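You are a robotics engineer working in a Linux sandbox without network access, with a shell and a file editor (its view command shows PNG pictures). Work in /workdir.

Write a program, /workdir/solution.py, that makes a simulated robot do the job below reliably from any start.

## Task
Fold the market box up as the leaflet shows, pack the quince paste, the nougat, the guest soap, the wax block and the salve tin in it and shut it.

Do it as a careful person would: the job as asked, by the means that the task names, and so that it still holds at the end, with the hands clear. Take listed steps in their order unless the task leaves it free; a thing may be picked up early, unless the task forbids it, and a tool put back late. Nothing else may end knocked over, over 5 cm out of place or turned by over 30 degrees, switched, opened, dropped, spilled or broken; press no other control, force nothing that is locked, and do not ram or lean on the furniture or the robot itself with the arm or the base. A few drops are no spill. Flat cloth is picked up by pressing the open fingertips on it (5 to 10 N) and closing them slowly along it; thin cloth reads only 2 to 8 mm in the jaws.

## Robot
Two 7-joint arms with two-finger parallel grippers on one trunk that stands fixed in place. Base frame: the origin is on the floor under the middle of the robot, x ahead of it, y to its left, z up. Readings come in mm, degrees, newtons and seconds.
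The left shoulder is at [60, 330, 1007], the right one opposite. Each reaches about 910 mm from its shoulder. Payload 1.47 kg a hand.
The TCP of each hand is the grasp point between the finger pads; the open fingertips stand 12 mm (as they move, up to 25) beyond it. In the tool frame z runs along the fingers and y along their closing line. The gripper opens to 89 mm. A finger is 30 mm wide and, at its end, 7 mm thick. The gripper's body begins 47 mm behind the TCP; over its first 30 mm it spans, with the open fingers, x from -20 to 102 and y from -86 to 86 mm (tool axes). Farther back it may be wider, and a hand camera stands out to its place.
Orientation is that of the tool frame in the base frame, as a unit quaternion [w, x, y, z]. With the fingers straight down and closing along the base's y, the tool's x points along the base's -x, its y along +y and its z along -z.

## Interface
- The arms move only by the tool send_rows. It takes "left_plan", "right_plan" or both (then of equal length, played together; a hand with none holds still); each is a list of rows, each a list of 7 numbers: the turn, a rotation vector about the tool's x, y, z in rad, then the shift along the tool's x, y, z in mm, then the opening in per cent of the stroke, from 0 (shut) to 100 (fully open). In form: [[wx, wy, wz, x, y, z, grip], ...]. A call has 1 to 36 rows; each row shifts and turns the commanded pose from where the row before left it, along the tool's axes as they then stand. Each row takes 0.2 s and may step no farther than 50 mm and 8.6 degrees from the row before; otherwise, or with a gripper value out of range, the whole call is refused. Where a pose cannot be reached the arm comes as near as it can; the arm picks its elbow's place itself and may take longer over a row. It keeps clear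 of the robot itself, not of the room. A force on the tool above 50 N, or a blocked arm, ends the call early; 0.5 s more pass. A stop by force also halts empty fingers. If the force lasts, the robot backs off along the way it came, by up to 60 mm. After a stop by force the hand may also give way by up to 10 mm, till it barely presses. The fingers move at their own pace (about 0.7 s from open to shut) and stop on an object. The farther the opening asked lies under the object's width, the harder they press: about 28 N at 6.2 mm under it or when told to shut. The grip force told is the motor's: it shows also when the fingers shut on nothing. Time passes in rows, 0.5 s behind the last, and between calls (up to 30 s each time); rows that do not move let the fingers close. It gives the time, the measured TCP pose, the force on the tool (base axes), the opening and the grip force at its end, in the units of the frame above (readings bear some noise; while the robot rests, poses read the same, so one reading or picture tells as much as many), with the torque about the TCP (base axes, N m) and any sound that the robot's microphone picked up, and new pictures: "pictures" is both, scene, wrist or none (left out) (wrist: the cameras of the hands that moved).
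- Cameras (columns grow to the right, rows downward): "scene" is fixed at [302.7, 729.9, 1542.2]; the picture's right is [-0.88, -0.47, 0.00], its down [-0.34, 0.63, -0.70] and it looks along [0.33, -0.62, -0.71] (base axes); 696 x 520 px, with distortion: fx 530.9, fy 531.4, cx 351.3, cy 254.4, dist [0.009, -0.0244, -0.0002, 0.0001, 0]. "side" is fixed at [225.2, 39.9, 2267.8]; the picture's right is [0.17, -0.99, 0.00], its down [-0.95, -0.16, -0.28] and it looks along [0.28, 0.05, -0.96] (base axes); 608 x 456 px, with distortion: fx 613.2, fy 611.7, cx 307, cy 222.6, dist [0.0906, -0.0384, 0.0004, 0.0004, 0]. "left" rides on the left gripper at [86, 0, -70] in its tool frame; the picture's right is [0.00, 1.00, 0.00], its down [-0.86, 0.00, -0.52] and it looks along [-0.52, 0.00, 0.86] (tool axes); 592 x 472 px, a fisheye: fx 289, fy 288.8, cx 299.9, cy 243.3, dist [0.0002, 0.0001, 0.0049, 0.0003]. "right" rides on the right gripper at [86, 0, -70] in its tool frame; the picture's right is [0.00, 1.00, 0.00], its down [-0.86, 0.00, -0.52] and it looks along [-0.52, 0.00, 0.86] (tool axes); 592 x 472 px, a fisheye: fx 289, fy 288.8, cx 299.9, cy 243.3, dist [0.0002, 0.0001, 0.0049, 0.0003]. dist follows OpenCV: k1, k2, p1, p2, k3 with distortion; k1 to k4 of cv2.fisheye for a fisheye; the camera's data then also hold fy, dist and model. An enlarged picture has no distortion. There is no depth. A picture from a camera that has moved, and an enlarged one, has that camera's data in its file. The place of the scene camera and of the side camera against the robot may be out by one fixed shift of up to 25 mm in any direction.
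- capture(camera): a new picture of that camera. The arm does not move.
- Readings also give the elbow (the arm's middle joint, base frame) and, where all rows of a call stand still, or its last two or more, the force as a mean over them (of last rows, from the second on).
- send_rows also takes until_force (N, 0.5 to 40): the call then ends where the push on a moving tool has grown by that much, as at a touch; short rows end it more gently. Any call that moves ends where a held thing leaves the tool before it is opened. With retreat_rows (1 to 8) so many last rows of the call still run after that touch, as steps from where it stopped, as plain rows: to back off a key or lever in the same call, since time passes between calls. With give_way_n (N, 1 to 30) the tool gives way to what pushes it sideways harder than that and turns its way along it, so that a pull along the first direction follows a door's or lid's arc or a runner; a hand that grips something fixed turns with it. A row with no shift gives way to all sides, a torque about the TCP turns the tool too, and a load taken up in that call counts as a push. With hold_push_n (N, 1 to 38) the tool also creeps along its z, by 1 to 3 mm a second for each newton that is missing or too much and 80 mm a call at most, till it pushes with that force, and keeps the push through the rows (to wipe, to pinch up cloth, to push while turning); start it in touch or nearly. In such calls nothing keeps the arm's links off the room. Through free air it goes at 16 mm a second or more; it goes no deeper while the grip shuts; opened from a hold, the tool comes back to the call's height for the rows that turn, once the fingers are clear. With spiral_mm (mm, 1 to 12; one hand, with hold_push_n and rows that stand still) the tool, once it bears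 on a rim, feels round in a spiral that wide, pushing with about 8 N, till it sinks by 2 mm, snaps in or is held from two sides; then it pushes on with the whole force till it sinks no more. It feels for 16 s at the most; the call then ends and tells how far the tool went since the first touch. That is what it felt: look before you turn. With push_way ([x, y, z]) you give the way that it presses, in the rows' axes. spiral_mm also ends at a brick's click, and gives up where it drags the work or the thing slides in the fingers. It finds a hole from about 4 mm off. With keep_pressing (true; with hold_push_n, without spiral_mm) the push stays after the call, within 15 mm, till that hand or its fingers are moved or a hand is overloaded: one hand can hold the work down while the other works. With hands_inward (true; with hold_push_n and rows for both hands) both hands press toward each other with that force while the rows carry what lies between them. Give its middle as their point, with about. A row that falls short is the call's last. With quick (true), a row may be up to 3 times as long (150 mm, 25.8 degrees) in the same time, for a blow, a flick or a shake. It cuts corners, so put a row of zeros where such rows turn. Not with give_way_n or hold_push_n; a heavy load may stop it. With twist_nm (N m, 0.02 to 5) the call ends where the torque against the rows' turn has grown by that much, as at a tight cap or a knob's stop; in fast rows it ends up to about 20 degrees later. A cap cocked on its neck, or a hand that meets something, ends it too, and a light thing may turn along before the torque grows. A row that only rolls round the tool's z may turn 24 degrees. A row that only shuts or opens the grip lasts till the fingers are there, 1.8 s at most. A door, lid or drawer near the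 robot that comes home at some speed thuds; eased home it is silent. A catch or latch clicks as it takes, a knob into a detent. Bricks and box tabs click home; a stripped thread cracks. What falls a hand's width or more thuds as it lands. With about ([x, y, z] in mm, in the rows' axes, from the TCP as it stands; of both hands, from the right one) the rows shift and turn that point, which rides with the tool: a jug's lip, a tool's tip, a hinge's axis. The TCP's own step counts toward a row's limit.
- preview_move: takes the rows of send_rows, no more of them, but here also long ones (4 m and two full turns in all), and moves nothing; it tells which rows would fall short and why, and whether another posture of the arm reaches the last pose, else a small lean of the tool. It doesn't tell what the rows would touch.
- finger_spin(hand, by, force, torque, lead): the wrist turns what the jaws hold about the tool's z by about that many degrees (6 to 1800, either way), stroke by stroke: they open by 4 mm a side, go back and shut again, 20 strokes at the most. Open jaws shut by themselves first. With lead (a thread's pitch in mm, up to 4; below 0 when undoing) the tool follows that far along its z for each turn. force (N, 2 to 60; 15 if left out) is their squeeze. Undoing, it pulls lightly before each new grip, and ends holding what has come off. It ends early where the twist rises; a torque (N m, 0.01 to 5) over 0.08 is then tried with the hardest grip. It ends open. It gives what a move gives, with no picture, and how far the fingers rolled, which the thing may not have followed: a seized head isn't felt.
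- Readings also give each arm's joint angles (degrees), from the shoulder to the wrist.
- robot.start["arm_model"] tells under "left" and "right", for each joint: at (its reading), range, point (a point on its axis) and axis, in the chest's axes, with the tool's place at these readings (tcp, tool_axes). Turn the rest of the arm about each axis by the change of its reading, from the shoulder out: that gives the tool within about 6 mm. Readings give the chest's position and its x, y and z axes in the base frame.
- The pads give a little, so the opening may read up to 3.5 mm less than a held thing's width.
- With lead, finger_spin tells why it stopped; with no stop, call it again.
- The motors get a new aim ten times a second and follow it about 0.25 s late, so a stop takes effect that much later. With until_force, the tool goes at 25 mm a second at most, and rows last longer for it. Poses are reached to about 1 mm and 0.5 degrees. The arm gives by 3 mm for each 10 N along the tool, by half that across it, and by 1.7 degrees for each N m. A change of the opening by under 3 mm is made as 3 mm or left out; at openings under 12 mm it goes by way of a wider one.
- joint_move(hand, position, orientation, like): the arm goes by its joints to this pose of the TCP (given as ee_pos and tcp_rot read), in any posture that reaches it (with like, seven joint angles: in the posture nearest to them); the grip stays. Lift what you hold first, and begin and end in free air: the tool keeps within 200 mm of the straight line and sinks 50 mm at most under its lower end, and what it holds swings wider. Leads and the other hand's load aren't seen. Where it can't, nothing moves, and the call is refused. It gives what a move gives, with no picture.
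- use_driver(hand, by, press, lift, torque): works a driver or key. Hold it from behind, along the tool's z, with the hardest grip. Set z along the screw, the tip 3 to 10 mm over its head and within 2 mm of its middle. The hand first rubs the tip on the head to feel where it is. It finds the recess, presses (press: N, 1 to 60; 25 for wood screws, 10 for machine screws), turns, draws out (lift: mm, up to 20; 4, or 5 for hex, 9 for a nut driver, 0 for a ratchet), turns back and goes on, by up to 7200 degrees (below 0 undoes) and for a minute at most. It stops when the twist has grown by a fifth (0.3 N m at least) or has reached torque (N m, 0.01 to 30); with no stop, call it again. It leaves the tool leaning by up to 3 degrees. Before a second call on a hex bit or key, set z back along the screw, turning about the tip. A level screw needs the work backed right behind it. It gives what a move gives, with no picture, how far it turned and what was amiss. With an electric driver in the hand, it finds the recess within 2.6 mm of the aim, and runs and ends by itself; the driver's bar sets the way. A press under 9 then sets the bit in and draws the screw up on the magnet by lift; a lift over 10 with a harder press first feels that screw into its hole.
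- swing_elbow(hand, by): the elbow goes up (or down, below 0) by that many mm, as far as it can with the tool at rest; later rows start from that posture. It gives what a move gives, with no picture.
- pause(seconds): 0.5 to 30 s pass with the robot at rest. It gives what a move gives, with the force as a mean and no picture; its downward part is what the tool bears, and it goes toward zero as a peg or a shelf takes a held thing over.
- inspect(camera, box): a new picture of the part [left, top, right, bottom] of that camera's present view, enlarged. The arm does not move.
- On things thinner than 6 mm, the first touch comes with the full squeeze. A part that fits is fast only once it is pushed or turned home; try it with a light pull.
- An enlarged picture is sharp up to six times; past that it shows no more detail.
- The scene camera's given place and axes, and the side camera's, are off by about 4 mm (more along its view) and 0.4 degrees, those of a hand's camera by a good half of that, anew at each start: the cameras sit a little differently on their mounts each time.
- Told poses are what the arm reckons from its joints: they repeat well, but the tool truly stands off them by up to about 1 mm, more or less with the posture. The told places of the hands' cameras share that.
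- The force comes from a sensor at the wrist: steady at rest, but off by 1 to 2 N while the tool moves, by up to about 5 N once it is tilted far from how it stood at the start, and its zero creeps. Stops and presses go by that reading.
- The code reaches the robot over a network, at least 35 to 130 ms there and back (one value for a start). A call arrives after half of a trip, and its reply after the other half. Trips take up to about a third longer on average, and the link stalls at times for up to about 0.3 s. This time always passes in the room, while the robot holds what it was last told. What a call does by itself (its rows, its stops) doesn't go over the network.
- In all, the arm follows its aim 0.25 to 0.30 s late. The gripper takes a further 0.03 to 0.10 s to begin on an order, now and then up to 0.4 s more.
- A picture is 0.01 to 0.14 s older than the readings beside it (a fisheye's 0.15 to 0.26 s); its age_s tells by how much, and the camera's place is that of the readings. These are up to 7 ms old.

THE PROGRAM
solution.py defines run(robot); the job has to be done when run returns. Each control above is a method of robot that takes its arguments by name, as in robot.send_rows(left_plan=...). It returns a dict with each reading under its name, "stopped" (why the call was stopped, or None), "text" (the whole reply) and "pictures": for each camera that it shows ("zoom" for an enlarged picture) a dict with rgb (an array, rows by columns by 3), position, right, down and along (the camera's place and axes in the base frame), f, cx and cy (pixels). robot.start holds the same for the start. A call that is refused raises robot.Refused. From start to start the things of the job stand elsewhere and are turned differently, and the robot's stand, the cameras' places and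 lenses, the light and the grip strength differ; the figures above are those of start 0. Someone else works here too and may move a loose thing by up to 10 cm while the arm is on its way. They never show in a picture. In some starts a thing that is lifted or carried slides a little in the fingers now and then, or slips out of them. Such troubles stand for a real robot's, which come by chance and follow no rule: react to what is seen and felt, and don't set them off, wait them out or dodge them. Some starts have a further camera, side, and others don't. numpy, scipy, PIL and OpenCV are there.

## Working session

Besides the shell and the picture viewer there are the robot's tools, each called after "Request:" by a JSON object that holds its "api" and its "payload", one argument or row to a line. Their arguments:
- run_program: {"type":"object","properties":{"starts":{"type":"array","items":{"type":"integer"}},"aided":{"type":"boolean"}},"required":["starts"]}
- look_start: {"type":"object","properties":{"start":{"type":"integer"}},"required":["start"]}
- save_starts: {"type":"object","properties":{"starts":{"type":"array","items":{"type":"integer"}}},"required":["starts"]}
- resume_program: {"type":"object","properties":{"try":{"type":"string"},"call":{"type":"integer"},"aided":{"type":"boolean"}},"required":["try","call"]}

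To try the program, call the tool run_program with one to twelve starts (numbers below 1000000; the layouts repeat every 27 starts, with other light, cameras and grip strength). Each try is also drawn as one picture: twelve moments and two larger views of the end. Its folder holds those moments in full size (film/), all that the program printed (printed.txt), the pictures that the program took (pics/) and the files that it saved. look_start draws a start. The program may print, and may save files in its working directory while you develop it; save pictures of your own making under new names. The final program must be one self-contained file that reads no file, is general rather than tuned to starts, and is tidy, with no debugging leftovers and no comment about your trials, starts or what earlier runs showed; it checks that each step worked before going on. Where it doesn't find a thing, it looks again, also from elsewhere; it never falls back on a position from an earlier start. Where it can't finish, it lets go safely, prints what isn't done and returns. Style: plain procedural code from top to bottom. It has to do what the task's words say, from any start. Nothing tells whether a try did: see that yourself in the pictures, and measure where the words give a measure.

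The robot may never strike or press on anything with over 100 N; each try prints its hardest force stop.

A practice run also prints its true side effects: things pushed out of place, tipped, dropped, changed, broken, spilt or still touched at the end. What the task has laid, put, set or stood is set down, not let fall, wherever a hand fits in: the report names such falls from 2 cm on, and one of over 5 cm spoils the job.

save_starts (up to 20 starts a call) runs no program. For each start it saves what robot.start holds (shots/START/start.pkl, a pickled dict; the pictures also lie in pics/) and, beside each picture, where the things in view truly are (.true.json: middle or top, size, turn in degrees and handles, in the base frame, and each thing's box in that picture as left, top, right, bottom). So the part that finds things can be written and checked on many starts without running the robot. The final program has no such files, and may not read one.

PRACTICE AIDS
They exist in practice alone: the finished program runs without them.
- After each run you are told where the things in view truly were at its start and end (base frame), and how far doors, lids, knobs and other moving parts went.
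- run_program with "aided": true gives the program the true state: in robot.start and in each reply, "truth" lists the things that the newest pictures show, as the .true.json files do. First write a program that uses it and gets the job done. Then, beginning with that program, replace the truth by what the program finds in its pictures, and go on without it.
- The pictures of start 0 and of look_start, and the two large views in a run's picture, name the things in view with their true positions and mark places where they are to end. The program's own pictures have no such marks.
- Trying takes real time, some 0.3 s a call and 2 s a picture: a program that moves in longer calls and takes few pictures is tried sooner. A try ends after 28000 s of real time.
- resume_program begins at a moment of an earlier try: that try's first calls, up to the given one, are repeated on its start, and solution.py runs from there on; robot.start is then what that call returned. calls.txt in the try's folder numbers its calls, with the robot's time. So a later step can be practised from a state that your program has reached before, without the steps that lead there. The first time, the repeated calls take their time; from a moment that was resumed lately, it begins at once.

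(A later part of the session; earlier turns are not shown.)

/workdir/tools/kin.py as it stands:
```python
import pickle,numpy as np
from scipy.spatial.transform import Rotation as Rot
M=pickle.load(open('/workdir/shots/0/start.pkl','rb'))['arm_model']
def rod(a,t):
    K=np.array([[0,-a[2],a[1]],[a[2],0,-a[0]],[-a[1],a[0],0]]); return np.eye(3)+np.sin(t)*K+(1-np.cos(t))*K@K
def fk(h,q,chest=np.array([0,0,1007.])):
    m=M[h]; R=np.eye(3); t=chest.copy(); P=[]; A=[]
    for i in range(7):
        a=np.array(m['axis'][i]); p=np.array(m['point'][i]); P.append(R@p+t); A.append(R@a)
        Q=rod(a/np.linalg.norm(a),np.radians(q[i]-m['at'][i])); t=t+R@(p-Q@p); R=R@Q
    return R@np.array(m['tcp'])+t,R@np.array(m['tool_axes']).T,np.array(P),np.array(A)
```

View /workdir/view/a.png

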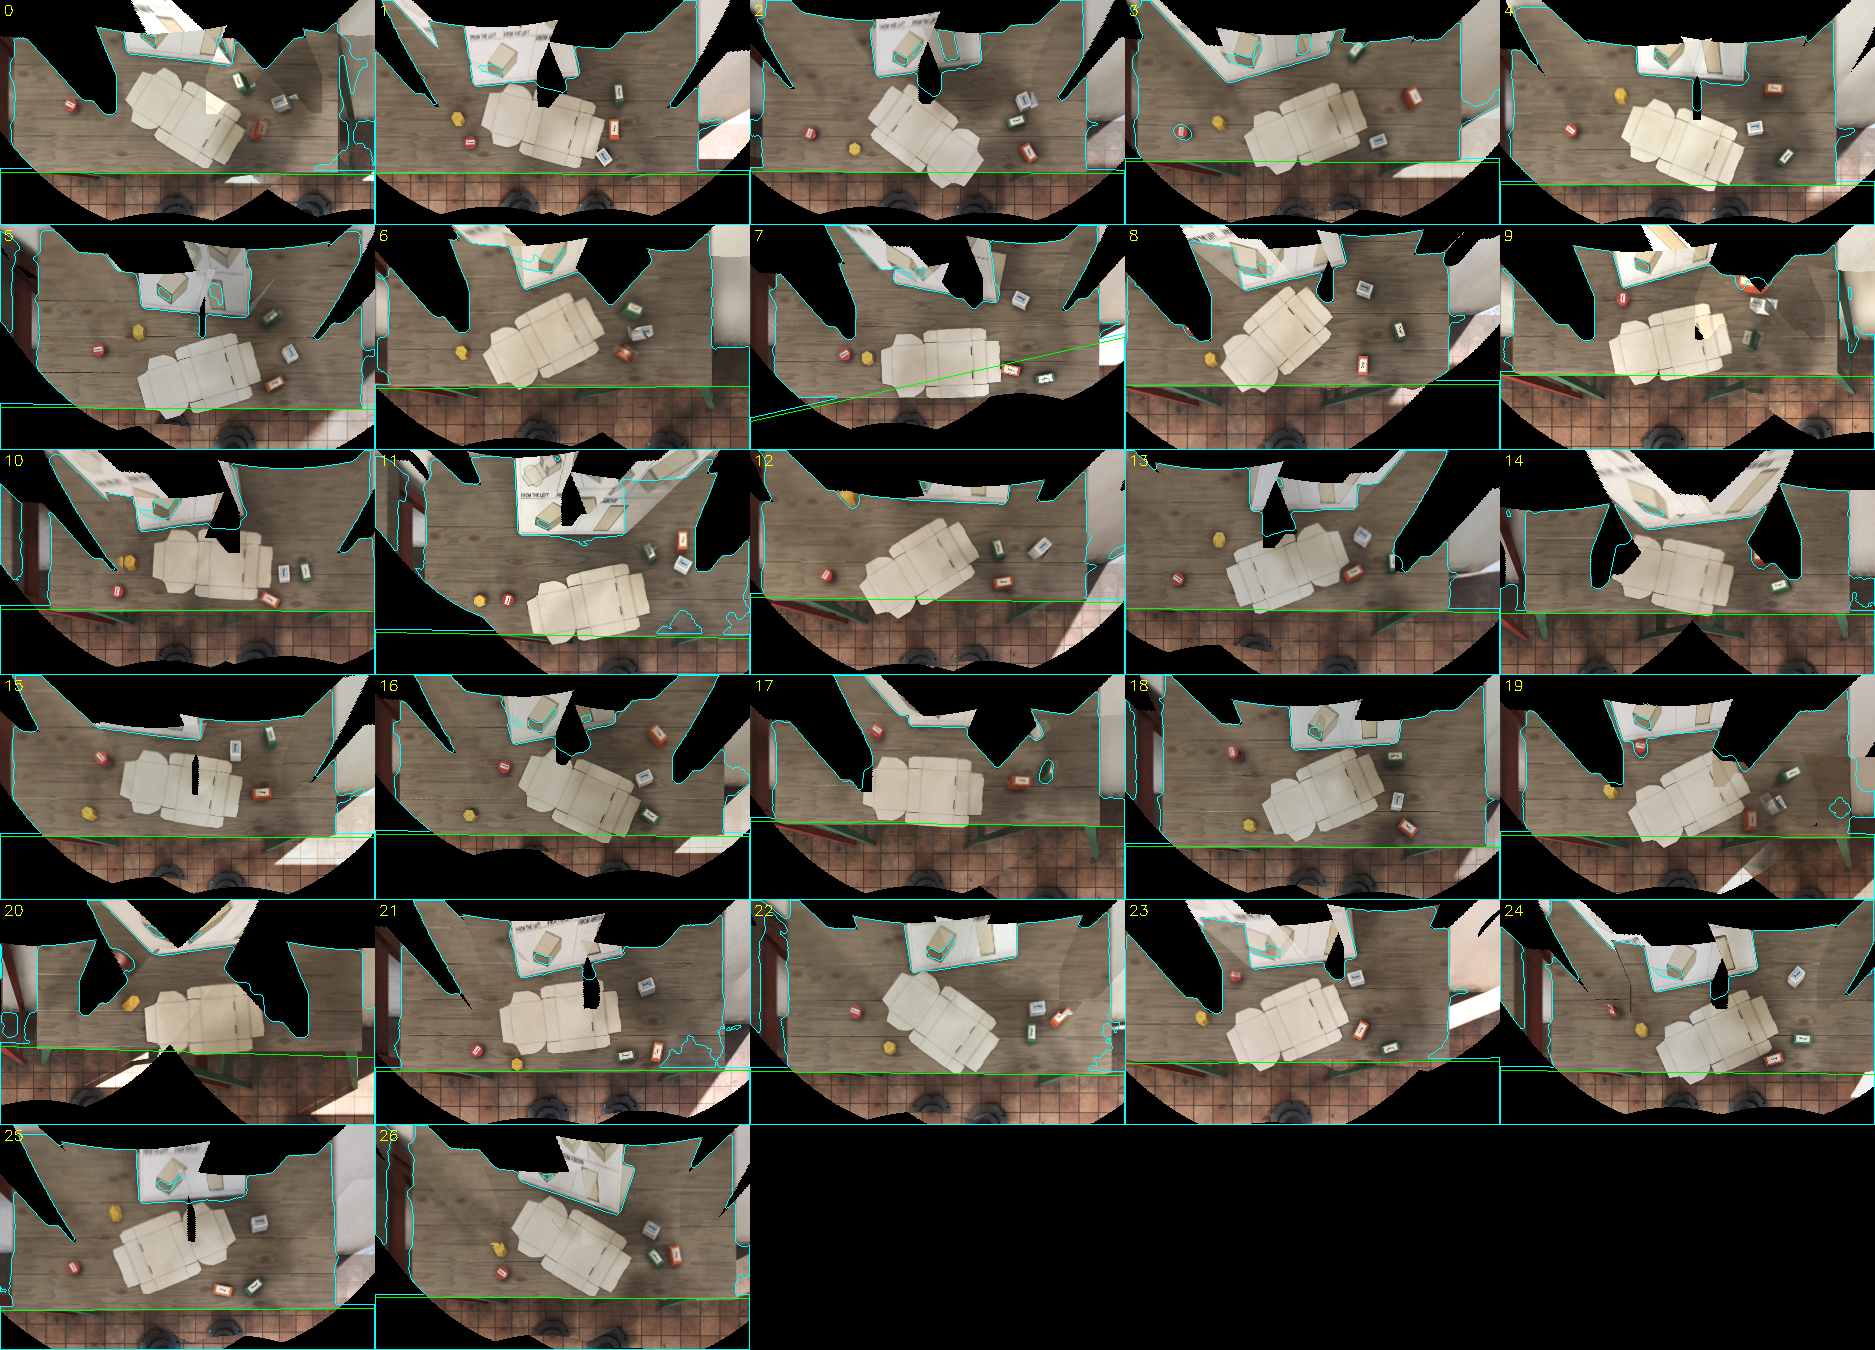

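```bash
cd /workdir && cat > tools/t3.py <<'EOF'
import sys; sys.path.insert(0,'tools')
from kin import *
from scipy.optimize import least_squares
def ik(r,lam,z=762):
    p=np.array([60+r,-330,z]); l=np.radians(lam); zz=np.array([np.sin(l),0,-np.cos(l)])
    def f(v):
        P,R,_,_=fk('right',[0,v[0],0,v[1],0,v[2],0]); return [P[0]-p[0],P[2]-p[2],200*(R[:,2]-zz)[0],200*(R[:,2]-zz)[2]]
    s=least_squares(f,[30,90,50]); return s.x,s.cost
for lam in (0,10,20,30,35,40):
    print(lam,' '.join('%d:%s'%(r,'%d/%d'%(x[2],x[1]) if c<1 else '-') for r in range(580,881,30) for x,c in [ik(r,lam)]))
EOF
python3 tools/t3.py
```

```text
0 580:42/101 610:45/92 640:50/82 670:55/70 700:62/54 730:- 760:- 790:- 820:- 850:- 880:-
10 580:25/112 610:28/104 640:32/95 670:36/86 700:41/75 730:48/61 760:58/39 790:- 820:- 850:- 880:-
20 580:8/121 610:11/114 640:15/106 670:19/97 700:23/88 730:28/78 760:34/65 790:42/46 820:- 850:- 880:-
30 580:-9/128 610:-5/121 640:-2/114 670:1/106 700:5/98 730:10/88 760:15/78 790:21/65 820:29/47 850:- 880:-
35 580:-18/130 610:-14/123 640:-10/116 670:-7/109 700:-3/101 730:1/92 760:6/82 790:11/71 820:19/55 850:- 880:-
40 580:-26/132 610:-23/125 640:-19/118 670:-15/111 700:-11/103 730:-7/95 760:-2/86 790:2/75 820:9/61 850:20/39 880:-
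```

```bash
cd /workdir; ls; ls src dev tools; wc -l src/* dev/*.py; cat src/a_base.py
```

```text
dev
pics
runs
shots
solution.py
src
start0
tools
view
dev:
e1.py
e2.py
e3.py
e4.py
lib0.py
lib1.py
lib2.py
m.py
s1.py
s2.py
s3.py

src:
a_base.py
b_see.py

tools:
cam.py
dv.py
geom_truth.py
kin.py
list_starts.py
mont.py
t1.py
t2.py
t3.py
  185 src/a_base.py
  386 src/b_see.py
   18 dev/e1.py
   47 dev/e2.py
   23 dev/e3.py
   18 dev/e4.py
   58 dev/lib0.py
  168 dev/lib1.py
  195 dev/lib2.py
    2 dev/m.py
   92 dev/s1.py
   73 dev/s2.py
   77 dev/s3.py
 1342 total
"""Fold the market box, pack the five goods in it and shut it.

Box frame: origin in the middle of the base on the table, y toward the lid, z up.
Lengths are in mm and angles in degrees. A hand's aim is (TCP, rotation, opening).
"""
import re

import cv2
import numpy as np
from scipy.optimize import least_squares
from scipy.spatial.transform import Rotation

HANDS = ('left', 'right')
SHOULDER = {'left': np.array([60., 330., 1007.]), 'right': np.array([60., -330., 1007.])}
OPEN = 88.8
S = {}


class Stuck(Exception):
    """A step did not work."""


# ---------------------------------------------------------------- geometry

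def vec(*a):
    return np.array(a, float)


def unit(v):
    v = np.asarray(v, float)
    return v / (np.linalg.norm(v, axis=-1, keepdims=True) + 1e-12)


def sind(a):
    return np.sin(np.radians(a))


def cosd(a):
    return np.cos(np.radians(a))


def bearing(v):
    return np.degrees(np.arctan2(v[1], v[0]))


def wrap(a, period=360):
    return (a + period / 2) % period - period / 2


def rot(axis, a):
    return cv2.Rodrigues(unit(axis) * np.radians(a))[0]


def rz(a):
    return rot([0, 0, 1], a)


def frame(z, x):
    z = unit(z)
    x = unit(np.asarray(x, float) - z * (z @ x))
    return np.column_stack([x, np.cross(z, x), z])


def down(a):
    """Fingers straight down, the camera toward the bearing a."""
    return frame([0, 0, -1], [cosd(a), sind(a), 0])


def lean(toward, a):
    """Turn that leans the hand's upper end toward a bearing."""
    return rot([-sind(toward), cosd(toward), 0], a)


def inside(polygon, points):
    """Which of the points lie in the polygon."""
    x, y = points[..., 0], points[..., 1]
    result = np.zeros(x.shape, bool)
    for (x0, y0), (x1, y1) in zip(polygon, np.roll(polygon, -1, 0)):
        if y0 != y1:
            result ^= ((y0 > y) != (y1 > y)) & (x < x0 + (y - y0) * (x1 - x0) / (y1 - y0))
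    return result


def tip_ahead(gap):
    """How far the fingertips stand beyond the TCP."""
    return float(np.interp(gap, [0, 11, 22, 33, 44, 55, 66.7, 78, OPEN],
                           [24.9, 25.6, 25.8, 25.3, 24.2, 22.4, 20, 16.7, 12.5]))


def hand_blocks(gap):
    """The hand as blocks (low corner, high corner) in the tool frame."""
    t, g = tip_ahead(gap), gap / 2
    blocks = [((-26, -53, -170), (26, 53, -46)), ((-57, -25, -122), (0, 25, -82))]
    for s in (-1, 1):
        for y0, y1, z0, z1 in ((g, g + 7, t - 16, t), (g, g + 15, t - 50, t - 14),
                               (g - 8, g + 26, t - 62, t - 44), (10, 53 + .38 * gap, -70, t - 58)):
            blocks.append(((-16, min(s * y0, s * y1), z0), (16, max(s * y0, s * y1), z1)))
    return np.array(blocks, float)


# ---------------------------------------------------------------- the blank

def mirrored(points):
    return [(-x, y) for x, y in points]


def both_ways(points):
    return points + mirrored(points)[::-1]


def box_panels():
    """name: (parent, a point of the hinge, its axis, the outline as it lies flat)."""
    panels = {
        'base': (None, (0, 0), (1, 0), both_ways([(86.3, -70.7), (86.3, 70.7)])),
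        'front': ('base', (0, -70.7), (-1, 0), both_ways([(86, -70.7), (86, -121.1)])),
        'rim': ('front', (0, -121.1), (-1, 0), both_ways([(85, -121.1), (85, -126.8)])),
        'inner': ('rim', (0, -126.8), (-1, 0), both_ways([(84, -126.8), (81, -177.2)])),
        'back': ('base', (0, 70.7), (1, 0), both_ways([(86, 70.7), (86, 121.1)])),
        'lid': ('back', (0, 121.1), (1, 0), both_ways([(82.5, 121.1), (82.5, 253.7)])),
        'flap': ('lid', (0, 253.7), (1, 0), both_ways([(78, 253.7), (66, 296.4)]))}
    for side, s in (('right', 1), ('left', -1)):
        flip = list if s > 0 else mirrored
        panels[side + ' side'] = ('base', (s * 86.3, 0), (0, -s), flip(
            [(86.3, -67.6), (137, -67.6), (137, 67.6), (86.3, 67.6)]))
        panels[side + ' front ear'] = (side + ' side', (0, -67.6), (-1, 0), flip(
            [(89, -67.6), (89, -129), (125.3, -129), (135.3, -109), (135.3, -67.6)]))
        panels[side + ' back ear'] = (side + ' side', (0, 67.6), (1, 0), flip(
            [(89, 67.6), (89, 124.2), (125.3, 124.2), (135.3, 104.2), (135.3, 67.6)]))
        panels[side + ' wing'] = ('lid', (s * 82, 0), (0, -s), flip(
            [(82, 126.5), (91, 128), (100, 134), (108, 142), (117, 157), (125.5, 174), (125.5, 231), (82, 247.5)]))
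    return {name: (*p[:3], np.array(p[3], float)) for name, p in panels.items()}


PANELS = box_panels()


def folded(angles):
    """For each panel the turn and shift that take it from the flat blank to its place in the box frame."""
    places = {}
    for name, (parent, point, axis, _) in PANELS.items():
        R, t = places.get(parent, (np.eye(3), vec(0, 0, .9)))
        Q, p = rot([*axis, 0], angles.get(name, 0)), vec(*point, 0)
        places[name] = (R @ Q, t + R @ (p - Q @ p))
    return places


def on_blank(points):
    return np.any([inside(p[3], points) for p in PANELS.values()], 0)


def panel_edges(name, step=6):
    """Points along a panel's outline, their outward normals, and whether the flat blank ends there."""
    corners = PANELS[name][3]
    points, normals = [], []
    for a, b in zip(corners, np.roll(corners, -1, 0)):
        length = np.linalg.norm(b - a)
        normal = unit([b[1] - a[1], a[0] - b[0]])
        normal *= np.sign(normal @ (a - corners.mean(0)))
        count = int(length / step)
        points += [a + (b - a) * (i + .5) / count for i in range(count)]
        normals += [normal] * count
    points, normals = np.array(points), np.array(normals)
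    free = ~on_blank(points + 2 * normals) & ~on_blank(points + 6 * normals)
    return np.pad(points, ((0, 0), (0, 1))), np.pad(normals, ((0, 0), (0, 1))), free


EDGES = {name: panel_edges(name) for name in PANELS}
RIM = np.vstack([points[free, :2] for points, _, free in EDGES.values()])


def set_box(x, y, yaw):
    S['box'] = vec(x, y, yaw)


def W(p):
    """Box frame to base frame."""
    x, y, yaw = S['box']
    return np.asarray(p, float) @ rz(yaw).T + (x, y, S['table'])


def L(p):
    """Base frame to box frame."""
    x, y, yaw = S['box']
    return (np.asarray(p, float) - (x, y, S['table'])) @ rz(yaw)
```

```bash
cd /workdir; cat src/b_see.py
```

```text
# ---------------------------------------------------------------- cameras

def camera(view, errors=None):
    """Place and axes (right, down, along as columns) of a view, less the error of the camera's mount."""
    e = (S['mount'] if errors is None else errors)[view['hand']]
    return view['position'] + view['axes'] @ e[:3], view['axes'] @ cv2.Rodrigues(np.radians(e[3:]))[0]


def pixels(view, local):
    """Fisheye projection of points given in the camera's axes."""
    x, y, z = np.moveaxis(local, -1, 0)
    r = np.hypot(x, y) + 1e-9
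    t = np.arctan2(r, z)
    t = t * np.polyval([*view['dist'][::-1], 1], np.minimum(t, 1.5) ** 2) / r
    return np.stack([view['cx'] + view['f'] * x * t, view['cy'] + view['fy'] * y * t], -1)


def project(view, points, errors=None):
    position, axes = camera(view, errors)
    return pixels(view, (points - position) @ axes)


def sample(image, uv):
    flat = uv.reshape(-1, uv.shape[-2], 2).astype(np.float32)
    values = cv2.remap(image, flat[..., 0], flat[..., 1], cv2.INTER_LINEAR)
    return values.reshape(uv.shape[:-1] + image.shape[2:])


def pose(hand, reply=None):
    reply = reply or S['reply']
    w, x, y, z = reply[hand + '_tcp_rot']
    return vec(*reply[hand + '_ee_pos']), Rotation.from_quat([x, y, z, w]).as_matrix()


def other(hand):
    return HANDS[hand == 'left']


def make_view(hand, reply):
    """A hand camera's picture, with what the robot itself hides in it."""
    view = dict(reply['pictures'][hand], hand=hand)
    view['position'] = vec(*view['position'])
    view['axes'] = np.column_stack([view['right'], view['down'], view['along']])
    view['log'] = np.log(view['rgb'].astype(np.float32) + 4)
    height, width = view['rgb'].shape[:2]
    clear = np.zeros((height, width), np.uint8)
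    cv2.circle(clear, (int(view['cx']), int(view['cy'])), int(view['f'] * 1.0), 1, -1)
    p, R = pose(hand, reply)
    steps = np.stack(np.meshgrid(*[np.linspace(0, 1, 5)] * 3), -1).reshape(-1, 3)
    for low, high in hand_blocks(reply[hand + '_finger_gap']):
        local = ((low - 1.5 + steps * (high - low + 3)) @ R.T + p - view['position']) @ view['axes']
        cv2.fillConvexPoly(clear, cv2.convexHull(pixels(view, local).astype(np.int32)), 0)
    clear[:3] = clear[-3:] = 0
    view['clear'] = clear
    p, R = pose(other(hand), reply)
    gap = reply[other(hand) + '_finger_gap']
    wrist, elbow = p - 247 * R[:, 2], vec(*reply[other(hand) + '_elbow'])
    view['arm'] = [(p + R @ (0, s * y, z), r) for s in (-1, 1)
                   for y, z, r in ((gap / 2 + 3, 12, 20), (gap / 2 + 7, -12, 24), (gap / 2 + 15, -40, 40))]
    view['arm'] += [(p + R @ (0, 0, -z), 62) for z in (90, 130, 170, 210)] + [(p + R @ (90, 0, -85), 35)]
    view['arm'] += [(wrist + (elbow - wrist) * s, 75) for s in np.linspace(0, 1, 7)]
    return view


def visible(view, points):
    """Which points are in the picture and not behind the robot."""
    seen = sample(view['clear'].astype(np.float32), project(view, points)) > .99
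    rays = points - view['position']
    length = np.linalg.norm(rays, axis=-1)
    for centre, radius in view['arm']:
        along = np.clip(rays @ (centre - view['position']) / length ** 2, 0, 1)
        seen &= np.linalg.norm(along[..., None] * rays + view['position'] - centre, axis=-1) > radius
    return seen


def grid(x0, x1, y0, y1, step, height=0):
    """Points of a level plane; rows run along x and columns along y."""
    x, y = np.meshgrid(np.arange(x0, x1, step), np.arange(y0, y1, step), indexing='ij')
    return np.stack([x, y, np.full(x.shape, S['table'] + height)], -1).astype(float)


def tones(view, points):
    """Brightness, redness and yellowness at points, as logarithms against the table's wood."""
    if 'wood' not in view:
        near = edge_x(0) + 20 if 'edge' in S else 540
        spots = grid(near, near + 260, -450, 550, 12)
        values = sample(view['log'], project(view, spots))[visible(view, spots)]
        if len(values) < 30:
            raise Stuck('the table is not in view')
        low, high = np.percentile(values[:, 1], [15, 50])
        view['wood'] = np.median(values[(values[:, 1] >= low) & (values[:, 1] <= high)], 0)
    r, g, b = np.moveaxis(sample(view['log'], project(view, points)) - view['wood'], -1, 0)
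    return np.stack([g, r - g, g - b], -1)


def plan_view(views, points):
    """The views' tones merged at the points, the nearer camera counting more, and where any view saw."""
    total, weight = 0, 0
    for view in views:
        w = visible(view, points) * (400 / np.linalg.norm(points - view['position'], axis=-1)) ** 8
        total, weight = total + w[..., None] * tones(view, points), weight + w
    return total / (weight[..., None] + 1e-12), weight > 0


# ---------------------------------------------------------------- finding the box

def model_edges(view, angles, names):
    """The named panels' edge points that the view sees, as {name: (flat points, flat normals)}."""
    places = folded(angles)
    eye = L(view['position'])
    chosen = {}
    for name in names:
        R, t = places[name]
        points, normals, free = EDGES[name]
        children = [n for n in PANELS if PANELS[n][0] == name] + [name] * (name != 'base')
        for child in children:
            _, point, axis, _ = PANELS[child]
            on_hinge = abs((points[:, :2] - point) @ (axis[1], -axis[0])) < 1
            free = free | on_hinge & (abs(angles.get(child, 0)) > 40)
        if abs((R @ (0, 0, 1))[2]) < .9:
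            free = free | ~on_blank(points[:, :2] + 1.5 * normals[:, :2])
        facing = unit(eye - points @ R.T - t) @ R[:, 2]
        points = points + np.outer(np.sign(facing), (0, 0, .9))
        placed = points @ R.T + t
        seen = free & visible(view, W(placed))
        for cover, (Q, u) in places.items():
            if cover != name:
                a, b = (eye - u) @ Q, (placed - u) @ Q
                crossing = a[2] / (a[2] - b[:, 2] + 1e-9)
                hit = (crossing > 0) & (crossing < 1) & (abs(b[:, 2]) > 1.5)
                seen &= ~(hit & inside(PANELS[cover][3], a + crossing[:, None] * (b - a)))
        if seen.any():
            chosen[name] = (points[seen], normals[seen])
    return chosen


def place_edges(chosen, angles, box, table):
    """Base-frame points and normals of chosen edges."""
    places = folded(angles)
    points = np.vstack([p @ places[n][0].T + places[n][1] for n, (p, _) in chosen.items()])
    normals = np.vstack([v @ places[n][0].T for n, (_, v) in chosen.items()])
    tangents = np.vstack([np.cross(v, (0, 0, 1)) @ places[n][0].T for n, (_, v) in chosen.items()])
    R = rz(box[2])
    return points @ R.T + (box[0], box[1], table), normals @ R.T, tangents @ R.T


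def across(view, points, normals, tangents):
    """Picture places of edge points and the picture directions that lead across the edge, off the card."""
    uv = project(view, points)
    way = unit(project(view, points + tangents) - uv)[:, ::-1] * (1, -1)
    return uv, way * np.where(((project(view, points + normals) - uv) * way).sum(1) < 0, -1, 1)[:, None]


def edge_steps(view, uv, way, reach):
    """Offsets along each way, and how steeply the brightness falls there."""
    offsets = np.arange(-reach - 2, reach + 2.1, .5)
    line = uv[:, None] + offsets[:, None] * way[:, None]
    aside = way[:, None, ::-1] * (1, -1)
    green = view['rgb'][..., 1].astype(np.float32)
    profile = sum(sample(green, line + k * aside) for k in (-1.2, 0, 1.2)) / 3 + 8
    fall = (profile[:, 2:-6] + profile[:, 3:-5] - profile[:, 5:-3] - profile[:, 6:-2])
    return offsets[4:-4], fall / (profile[:, :-8] + profile[:, 8:])


def fit_box(views, names, hinges=(), reaches=(8, 4, 2.5, 2), calibrate=False):
    """Move the box's model, with the named hinges, onto the edges in the views. Gives the share that is found."""
    angles = S['angles']
    prior = np.r_[S['box'], 0, [angles.get(h, 0) for h in hinges]]
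    spread = np.r_[30, 30, 15, .5, [12] * len(hinges)]
    now = prior.copy()
    if calibrate:
        now = np.r_[now, S['table'], S['mount']['left'], S['mount']['right']]
        prior = np.r_[prior, S['table'], np.zeros(12)]
        spread = np.r_[spread, S['table doubt'], ([2] * 3 + [.25] * 3) * 2]

    def unpack(v):
        bent = dict(angles, **dict(zip(hinges, v[4:])))
        if calibrate:
            return v[:3], bent, v[-13], {'left': v[-12:-6], 'right': v[-6:]}
        return v[:3], bent, S['table'], S['mount']

    def misses(v):
        box, bent, table, mount = unpack(v)
        parts = [((project(view, place_edges(chosen, bent, box, table)[0], mount) - target) * way).sum(1) + v[3]
                 for view, chosen, target, way, _ in matches]
        return np.concatenate(parts)

    def residuals(v):
        return np.r_[misses(v) * weights, (v - prior) / spread * 1.5]

    share = 0
    for reach in reaches:
        matches = []
        for view in views:
            chosen = model_edges(view, angles, names)
            if chosen:
                edges = place_edges(chosen, angles, S['box'], S['table'])
                uv, way = across(view, *edges)
                offsets, fall = edge_steps(view, uv, way, reach)
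                flat = edges[0][:, 2] < S['table'] + 3
                fall = np.where(flat[:, None], fall, np.maximum(fall, -.7 * fall))
                best = (np.minimum(fall, .2) + .1 * fall - .06 * (offsets / reach) ** 2).argmax(1)
                near = np.maximum(fall, 0) ** 4 * (abs(offsets - offsets[best, None]) < 1.3) + 1e-12
                shift = (near * offsets).sum(1) / near.sum(1)
                strength = np.clip((fall[np.arange(len(best)), best] - .03) / .07, 0, 1)
                matches.append((view, chosen, uv + way * shift[:, None], way, strength))
        if sum(len(m[2]) for m in matches) < 20:
            return 0
        strength = np.concatenate([m[4] for m in matches])
        for scale in (reach, reach / 2, max(.5, reach / 4)):
            weights = strength / np.sqrt(1 + (misses(now) / scale) ** 2)
            now = least_squares(residuals, now, method='lm', x_scale=spread, max_nfev=3 * len(now) + 4).x
        S['box'], bent, S['table'], S['mount'] = unpack(now)
        angles.update(bent)
        share = np.mean((abs(misses(now)) < 1.1) & (strength > .3))
    return share


def find_blank(views):
    """Search the whole table for the flat blank. Gives the share of its outline that is found."""
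    step = 5
    points = grid(200, 1050, -600, 700, step)
    tone, seen = plan_view(views, points)
    card = (seen * np.clip(np.minimum((tone[..., 0] - .35) / .15, (.01 - tone[..., 1]) / .04), -1, 1))
    around = np.stack(np.meshgrid(*[np.arange(-70, 71) * step] * 2, indexing='ij'), -1)
    found = []
    for yaw in range(0, 360, 4):
        shape = on_blank(around @ rz(yaw)[:2, :2]).astype(np.uint8)
        stencil = 2.6 * shape - 1.6 * cv2.dilate(shape, np.ones((11, 11), np.uint8))
        score = cv2.filter2D(card, -1, stencil, borderType=cv2.BORDER_CONSTANT)
        at = np.unravel_index(score.argmax(), score.shape)
        found.append((score[at], *points[at][:2], wrap(yaw)))
    first = max(found)
    second = max(f for f in found if abs(wrap(f[3] - first[3])) > 90)
    fits = []
    for _, *box in (first, second):
        set_box(*box)
        fits.append((fit_box(views, PANELS, reaches=(10, 5, 3)), *S['box']))
    set_box(*max(fits)[1:])
    return fit_box(views, PANELS, reaches=(3, 2), calibrate=True)


# ---------------------------------------------------------------- the table

def edge_x(y):
    """Where the table's near edge lies."""
    return S['edge'][0] + S['edge'][1] * y


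def find_edge(views):
    """The table's near edge: the line at which the redder floor gives way to the wood."""
    step = 2
    points = grid(250, 640, -330, 450, step)
    local = L(points)[..., :2]
    card = cv2.dilate(on_blank(local).astype(np.uint8), np.ones((9, 9), np.uint8)) > 0
    total = np.zeros(points.shape[:2], np.float32)
    for view in views:
        tone = tones(view, points)
        good = visible(view, points) & ~card & (points[..., 0] < view['position'][0] + S.get('dev', 10))
        floor = np.clip(np.hypot(tone[..., 1], tone[..., 2]) / .09, 0, 1).astype(np.float32)
        change = cv2.filter2D(floor, -1, np.repeat([[1.], [-1.]], 10, 0) / 10)
        total += change * cv2.erode(good.astype(np.uint8), np.ones((21, 1), np.uint8))
    rows, columns = np.indices(total.shape).astype(np.float32)
    lines = []
    for slope in np.arange(-.25, .25, .004):
        score = cv2.remap(total, columns, rows + np.float32(slope * points[..., 1] / step), cv2.INTER_LINEAR).mean(1)
        lines.append((score.max(), points[score.argmax(), 0, 0] - step / 2, slope))
    score, *line = max(lines)
    return score, vec(*line)


def map_table(views):
    """How far each spot of the table is from anything that is not bare wood, the box or one of the goods."""
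    points = grid(200, 1100, -700, 800, 4)
    free = np.zeros(points.shape[:2], bool)
    for view in views:
        tone = tones(view, points)
        free |= visible(view, points) & (tone[..., 0] < .45) & (np.hypot(tone[..., 1], tone[..., 2]) < .075)
    free |= cv2.dilate(on_blank(L(points)[..., :2]).astype(np.uint8), np.ones((5, 5), np.uint8)) > 0
    for x, y, _ in S['goods'].values():
        free |= np.hypot(points[..., 0] - x, points[..., 1] - y) < 48
    free = cv2.medianBlur(free.astype(np.uint8), 7)
    free[points[..., 0] < edge_x(points[..., 1]) + 15] = 1
    count, parts, stats, _ = cv2.connectedComponentsWithStats(1 - free)
    free[stats[parts, cv2.CC_STAT_AREA] < 150] = 1
    S['room'] = 4 * (cv2.distanceTransform(free, cv2.DIST_L2, 5) - cv2.distanceTransform(1 - free, cv2.DIST_L2, 5))


def room(points):
    """Distance from the leaflet, the wall and the table's ends."""
    cells = np.round((np.asarray(points)[..., :2] - (200, -700)) / 4).astype(int)
    cells = np.clip(cells, 0, np.array(S['room'].shape) - 1)
    return S['room'][cells[..., 0], cells[..., 1]]


# ---------------------------------------------------------------- the goods

def block(length, width):
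    return vec(length / 2, width / 2) * [(1, 1), (-1, 1), (-1, -1), (1, -1)]


def regular(corners, radius):
    a = np.arange(corners) * 360 / corners
    return radius * np.column_stack([cosd(a), sind(a)])


HEIGHT = 20
GOODS = {  # outline, the turn that repeats it, the hue and least depth of its colour, its place in the box
    'quince paste': dict(outline=block(70, 36), repeat=180, hue=(10, 48), depth=.3, slot=(-39, -27)),
    'nougat': dict(outline=block(70, 34), repeat=180, hue=(130, 195), depth=.24, slot=(39, -28)),
    'wax block': dict(outline=regular(6, 25), repeat=60, hue=(60, 110), depth=.3, slot=(-52, 25)),
    'salve tin': dict(outline=regular(24, 23), repeat=15, hue=(335, 368), depth=.42, slot=(52, 25)),
    'guest soap': dict(outline=block(56, 40), repeat=180, hue=(200, 260), depth=.08, slot=(0, 30))}


def colour_mask(name, tone):
    hue = np.degrees(np.arctan2(tone[..., 2], tone[..., 1]))
    low, high = GOODS[name]['hue']
    mask = ((hue - low) % 360 < high - low) & (np.hypot(tone[..., 1], tone[..., 2]) > GOODS[name]['depth'])
    return mask & (tone[..., 0] > (.12 if name == 'guest soap' else -1.4))


def outside_silhouette(name, points, place, eye):
    """How far points of the level of its top lie outside a good's silhouette; eye is relative to that level."""
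    top = GOODS[name]['outline'] @ rz(place[2])[:2, :2].T + place[:2]
    foot = eye[:2] + (top - eye[:2]) * eye[2] / (eye[2] + HEIGHT)
    sides = np.roll(top, -1, 0) - top
    normals = unit(np.vstack([sides, eye[:2] - place[:2], place[:2] - eye[:2]]))[:, ::-1] * (1, -1)
    return (points @ normals.T - (np.vstack([top, foot]) @ normals.T).max(0)).max(1)


def spot_good(name, view, points, allowed):
    """The best match for a good in a plan view: (misfit, [x, y, yaw]), or None."""
    step = points[1, 0, 0] - points[0, 0, 0]
    tone, seen = tones(view, points), visible(view, points)
    mask = (colour_mask(name, tone) & seen & allowed).astype(np.uint8)
    mask = cv2.morphologyEx(mask, cv2.MORPH_OPEN, np.ones((2, 2), np.uint8), anchor=(0, 0), borderValue=0)[:-1, :-1]
    mask = np.pad(mask, ((1, 0), (1, 0)))
    _, parts = cv2.connectedComponents(cv2.dilate(mask, np.ones((int(8 / step) | 1,) * 2, np.uint8)))
    sure = cv2.erode((seen & allowed).astype(np.uint8), np.ones((5, 5), np.uint8), borderValue=0)
    area = cv2.contourArea(GOODS[name]['outline'].astype(np.float32))
    eye = view['position'] - (0, 0, points[0, 0, 2])
    matches = []
    for part in np.flatnonzero(np.bincount((parts * mask).ravel())[1:] * step ** 2 > .2 * area) + 1:
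        hull = cv2.convexHull(cv2.findNonZero((parts == part) * mask))
        if not .45 < cv2.contourArea(hull) * step ** 2 / area < 2.4:
            continue
        filled = cv2.fillConvexPoly(np.zeros_like(mask), hull, 1)
        border = (filled > cv2.erode(filled, np.ones((3, 3), np.uint8))) & (mask > 0)
        rim = points[border & (sure > 0)][:, :2]
        if len(rim) * step < 60:
            continue
        middle = points[filled > 0][:, :2].mean(0)
        starts = [vec(*middle, a) for a in np.arange(0, GOODS[name]['repeat'], 15)]
        start = min(starts, key=lambda v: np.std(outside_silhouette(name, rim, v, eye)))
        fit = least_squares(lambda v: np.r_[outside_silhouette(name, rim, v, eye) - v[3], .1 * len(rim) ** .5 * v[3]],
                            np.r_[start, 0], loss='soft_l1', max_nfev=25)
        misfit = np.mean(abs(fit.fun)) + .4 * abs(fit.x[3]) + 3 * (1 - len(rim) / border.sum())
        if name == 'guest soap' and np.percentile(-tone[filled > 0][:, 1:].sum(1), 85) < .36:
            misfit += 1.5
        matches.append((misfit, fit.x[:3]))
    return min(matches, key=lambda m: m[0], default=None)


def off_box(points, eye):
    """Which points are not hidden by the box, nor have it behind them."""
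    result = np.ones(points.shape[:-1], bool)
    for name, (R, t) in folded(S['angles']).items():
        a, b = (L(eye) - t) @ R, (L(points) - t) @ R
        result &= ~inside(PANELS[name][3], a + (a[2] / (a[2] - b[..., 2] + 1e-9))[..., None] * (b - a))
    return cv2.erode(result.astype(np.uint8), np.ones((5, 5), np.uint8)) > 0


def find_goods(views, names, points):
    """Look for goods on the table, within a plan grid at the level of their tops. Gives {name: [x, y, yaw]}."""
    found = {}
    on_table = points[..., 0] > edge_x(points[..., 1]) - 20
    for view in views:
        for name in names:
            allowed = on_table & off_box(points, view['position']) if name == 'guest soap' else on_table
            match = spot_good(name, view, points, allowed)
            if match and match[0] < 3.5:
                misfit = match[0] + np.linalg.norm(match[1][:2] - view['position'][:2]) / 300
                found[name] = min(found.get(name, (np.inf,)), (misfit, match[1]), key=lambda m: m[0])
    return {name: place for name, (_, place) in found.items()}
```

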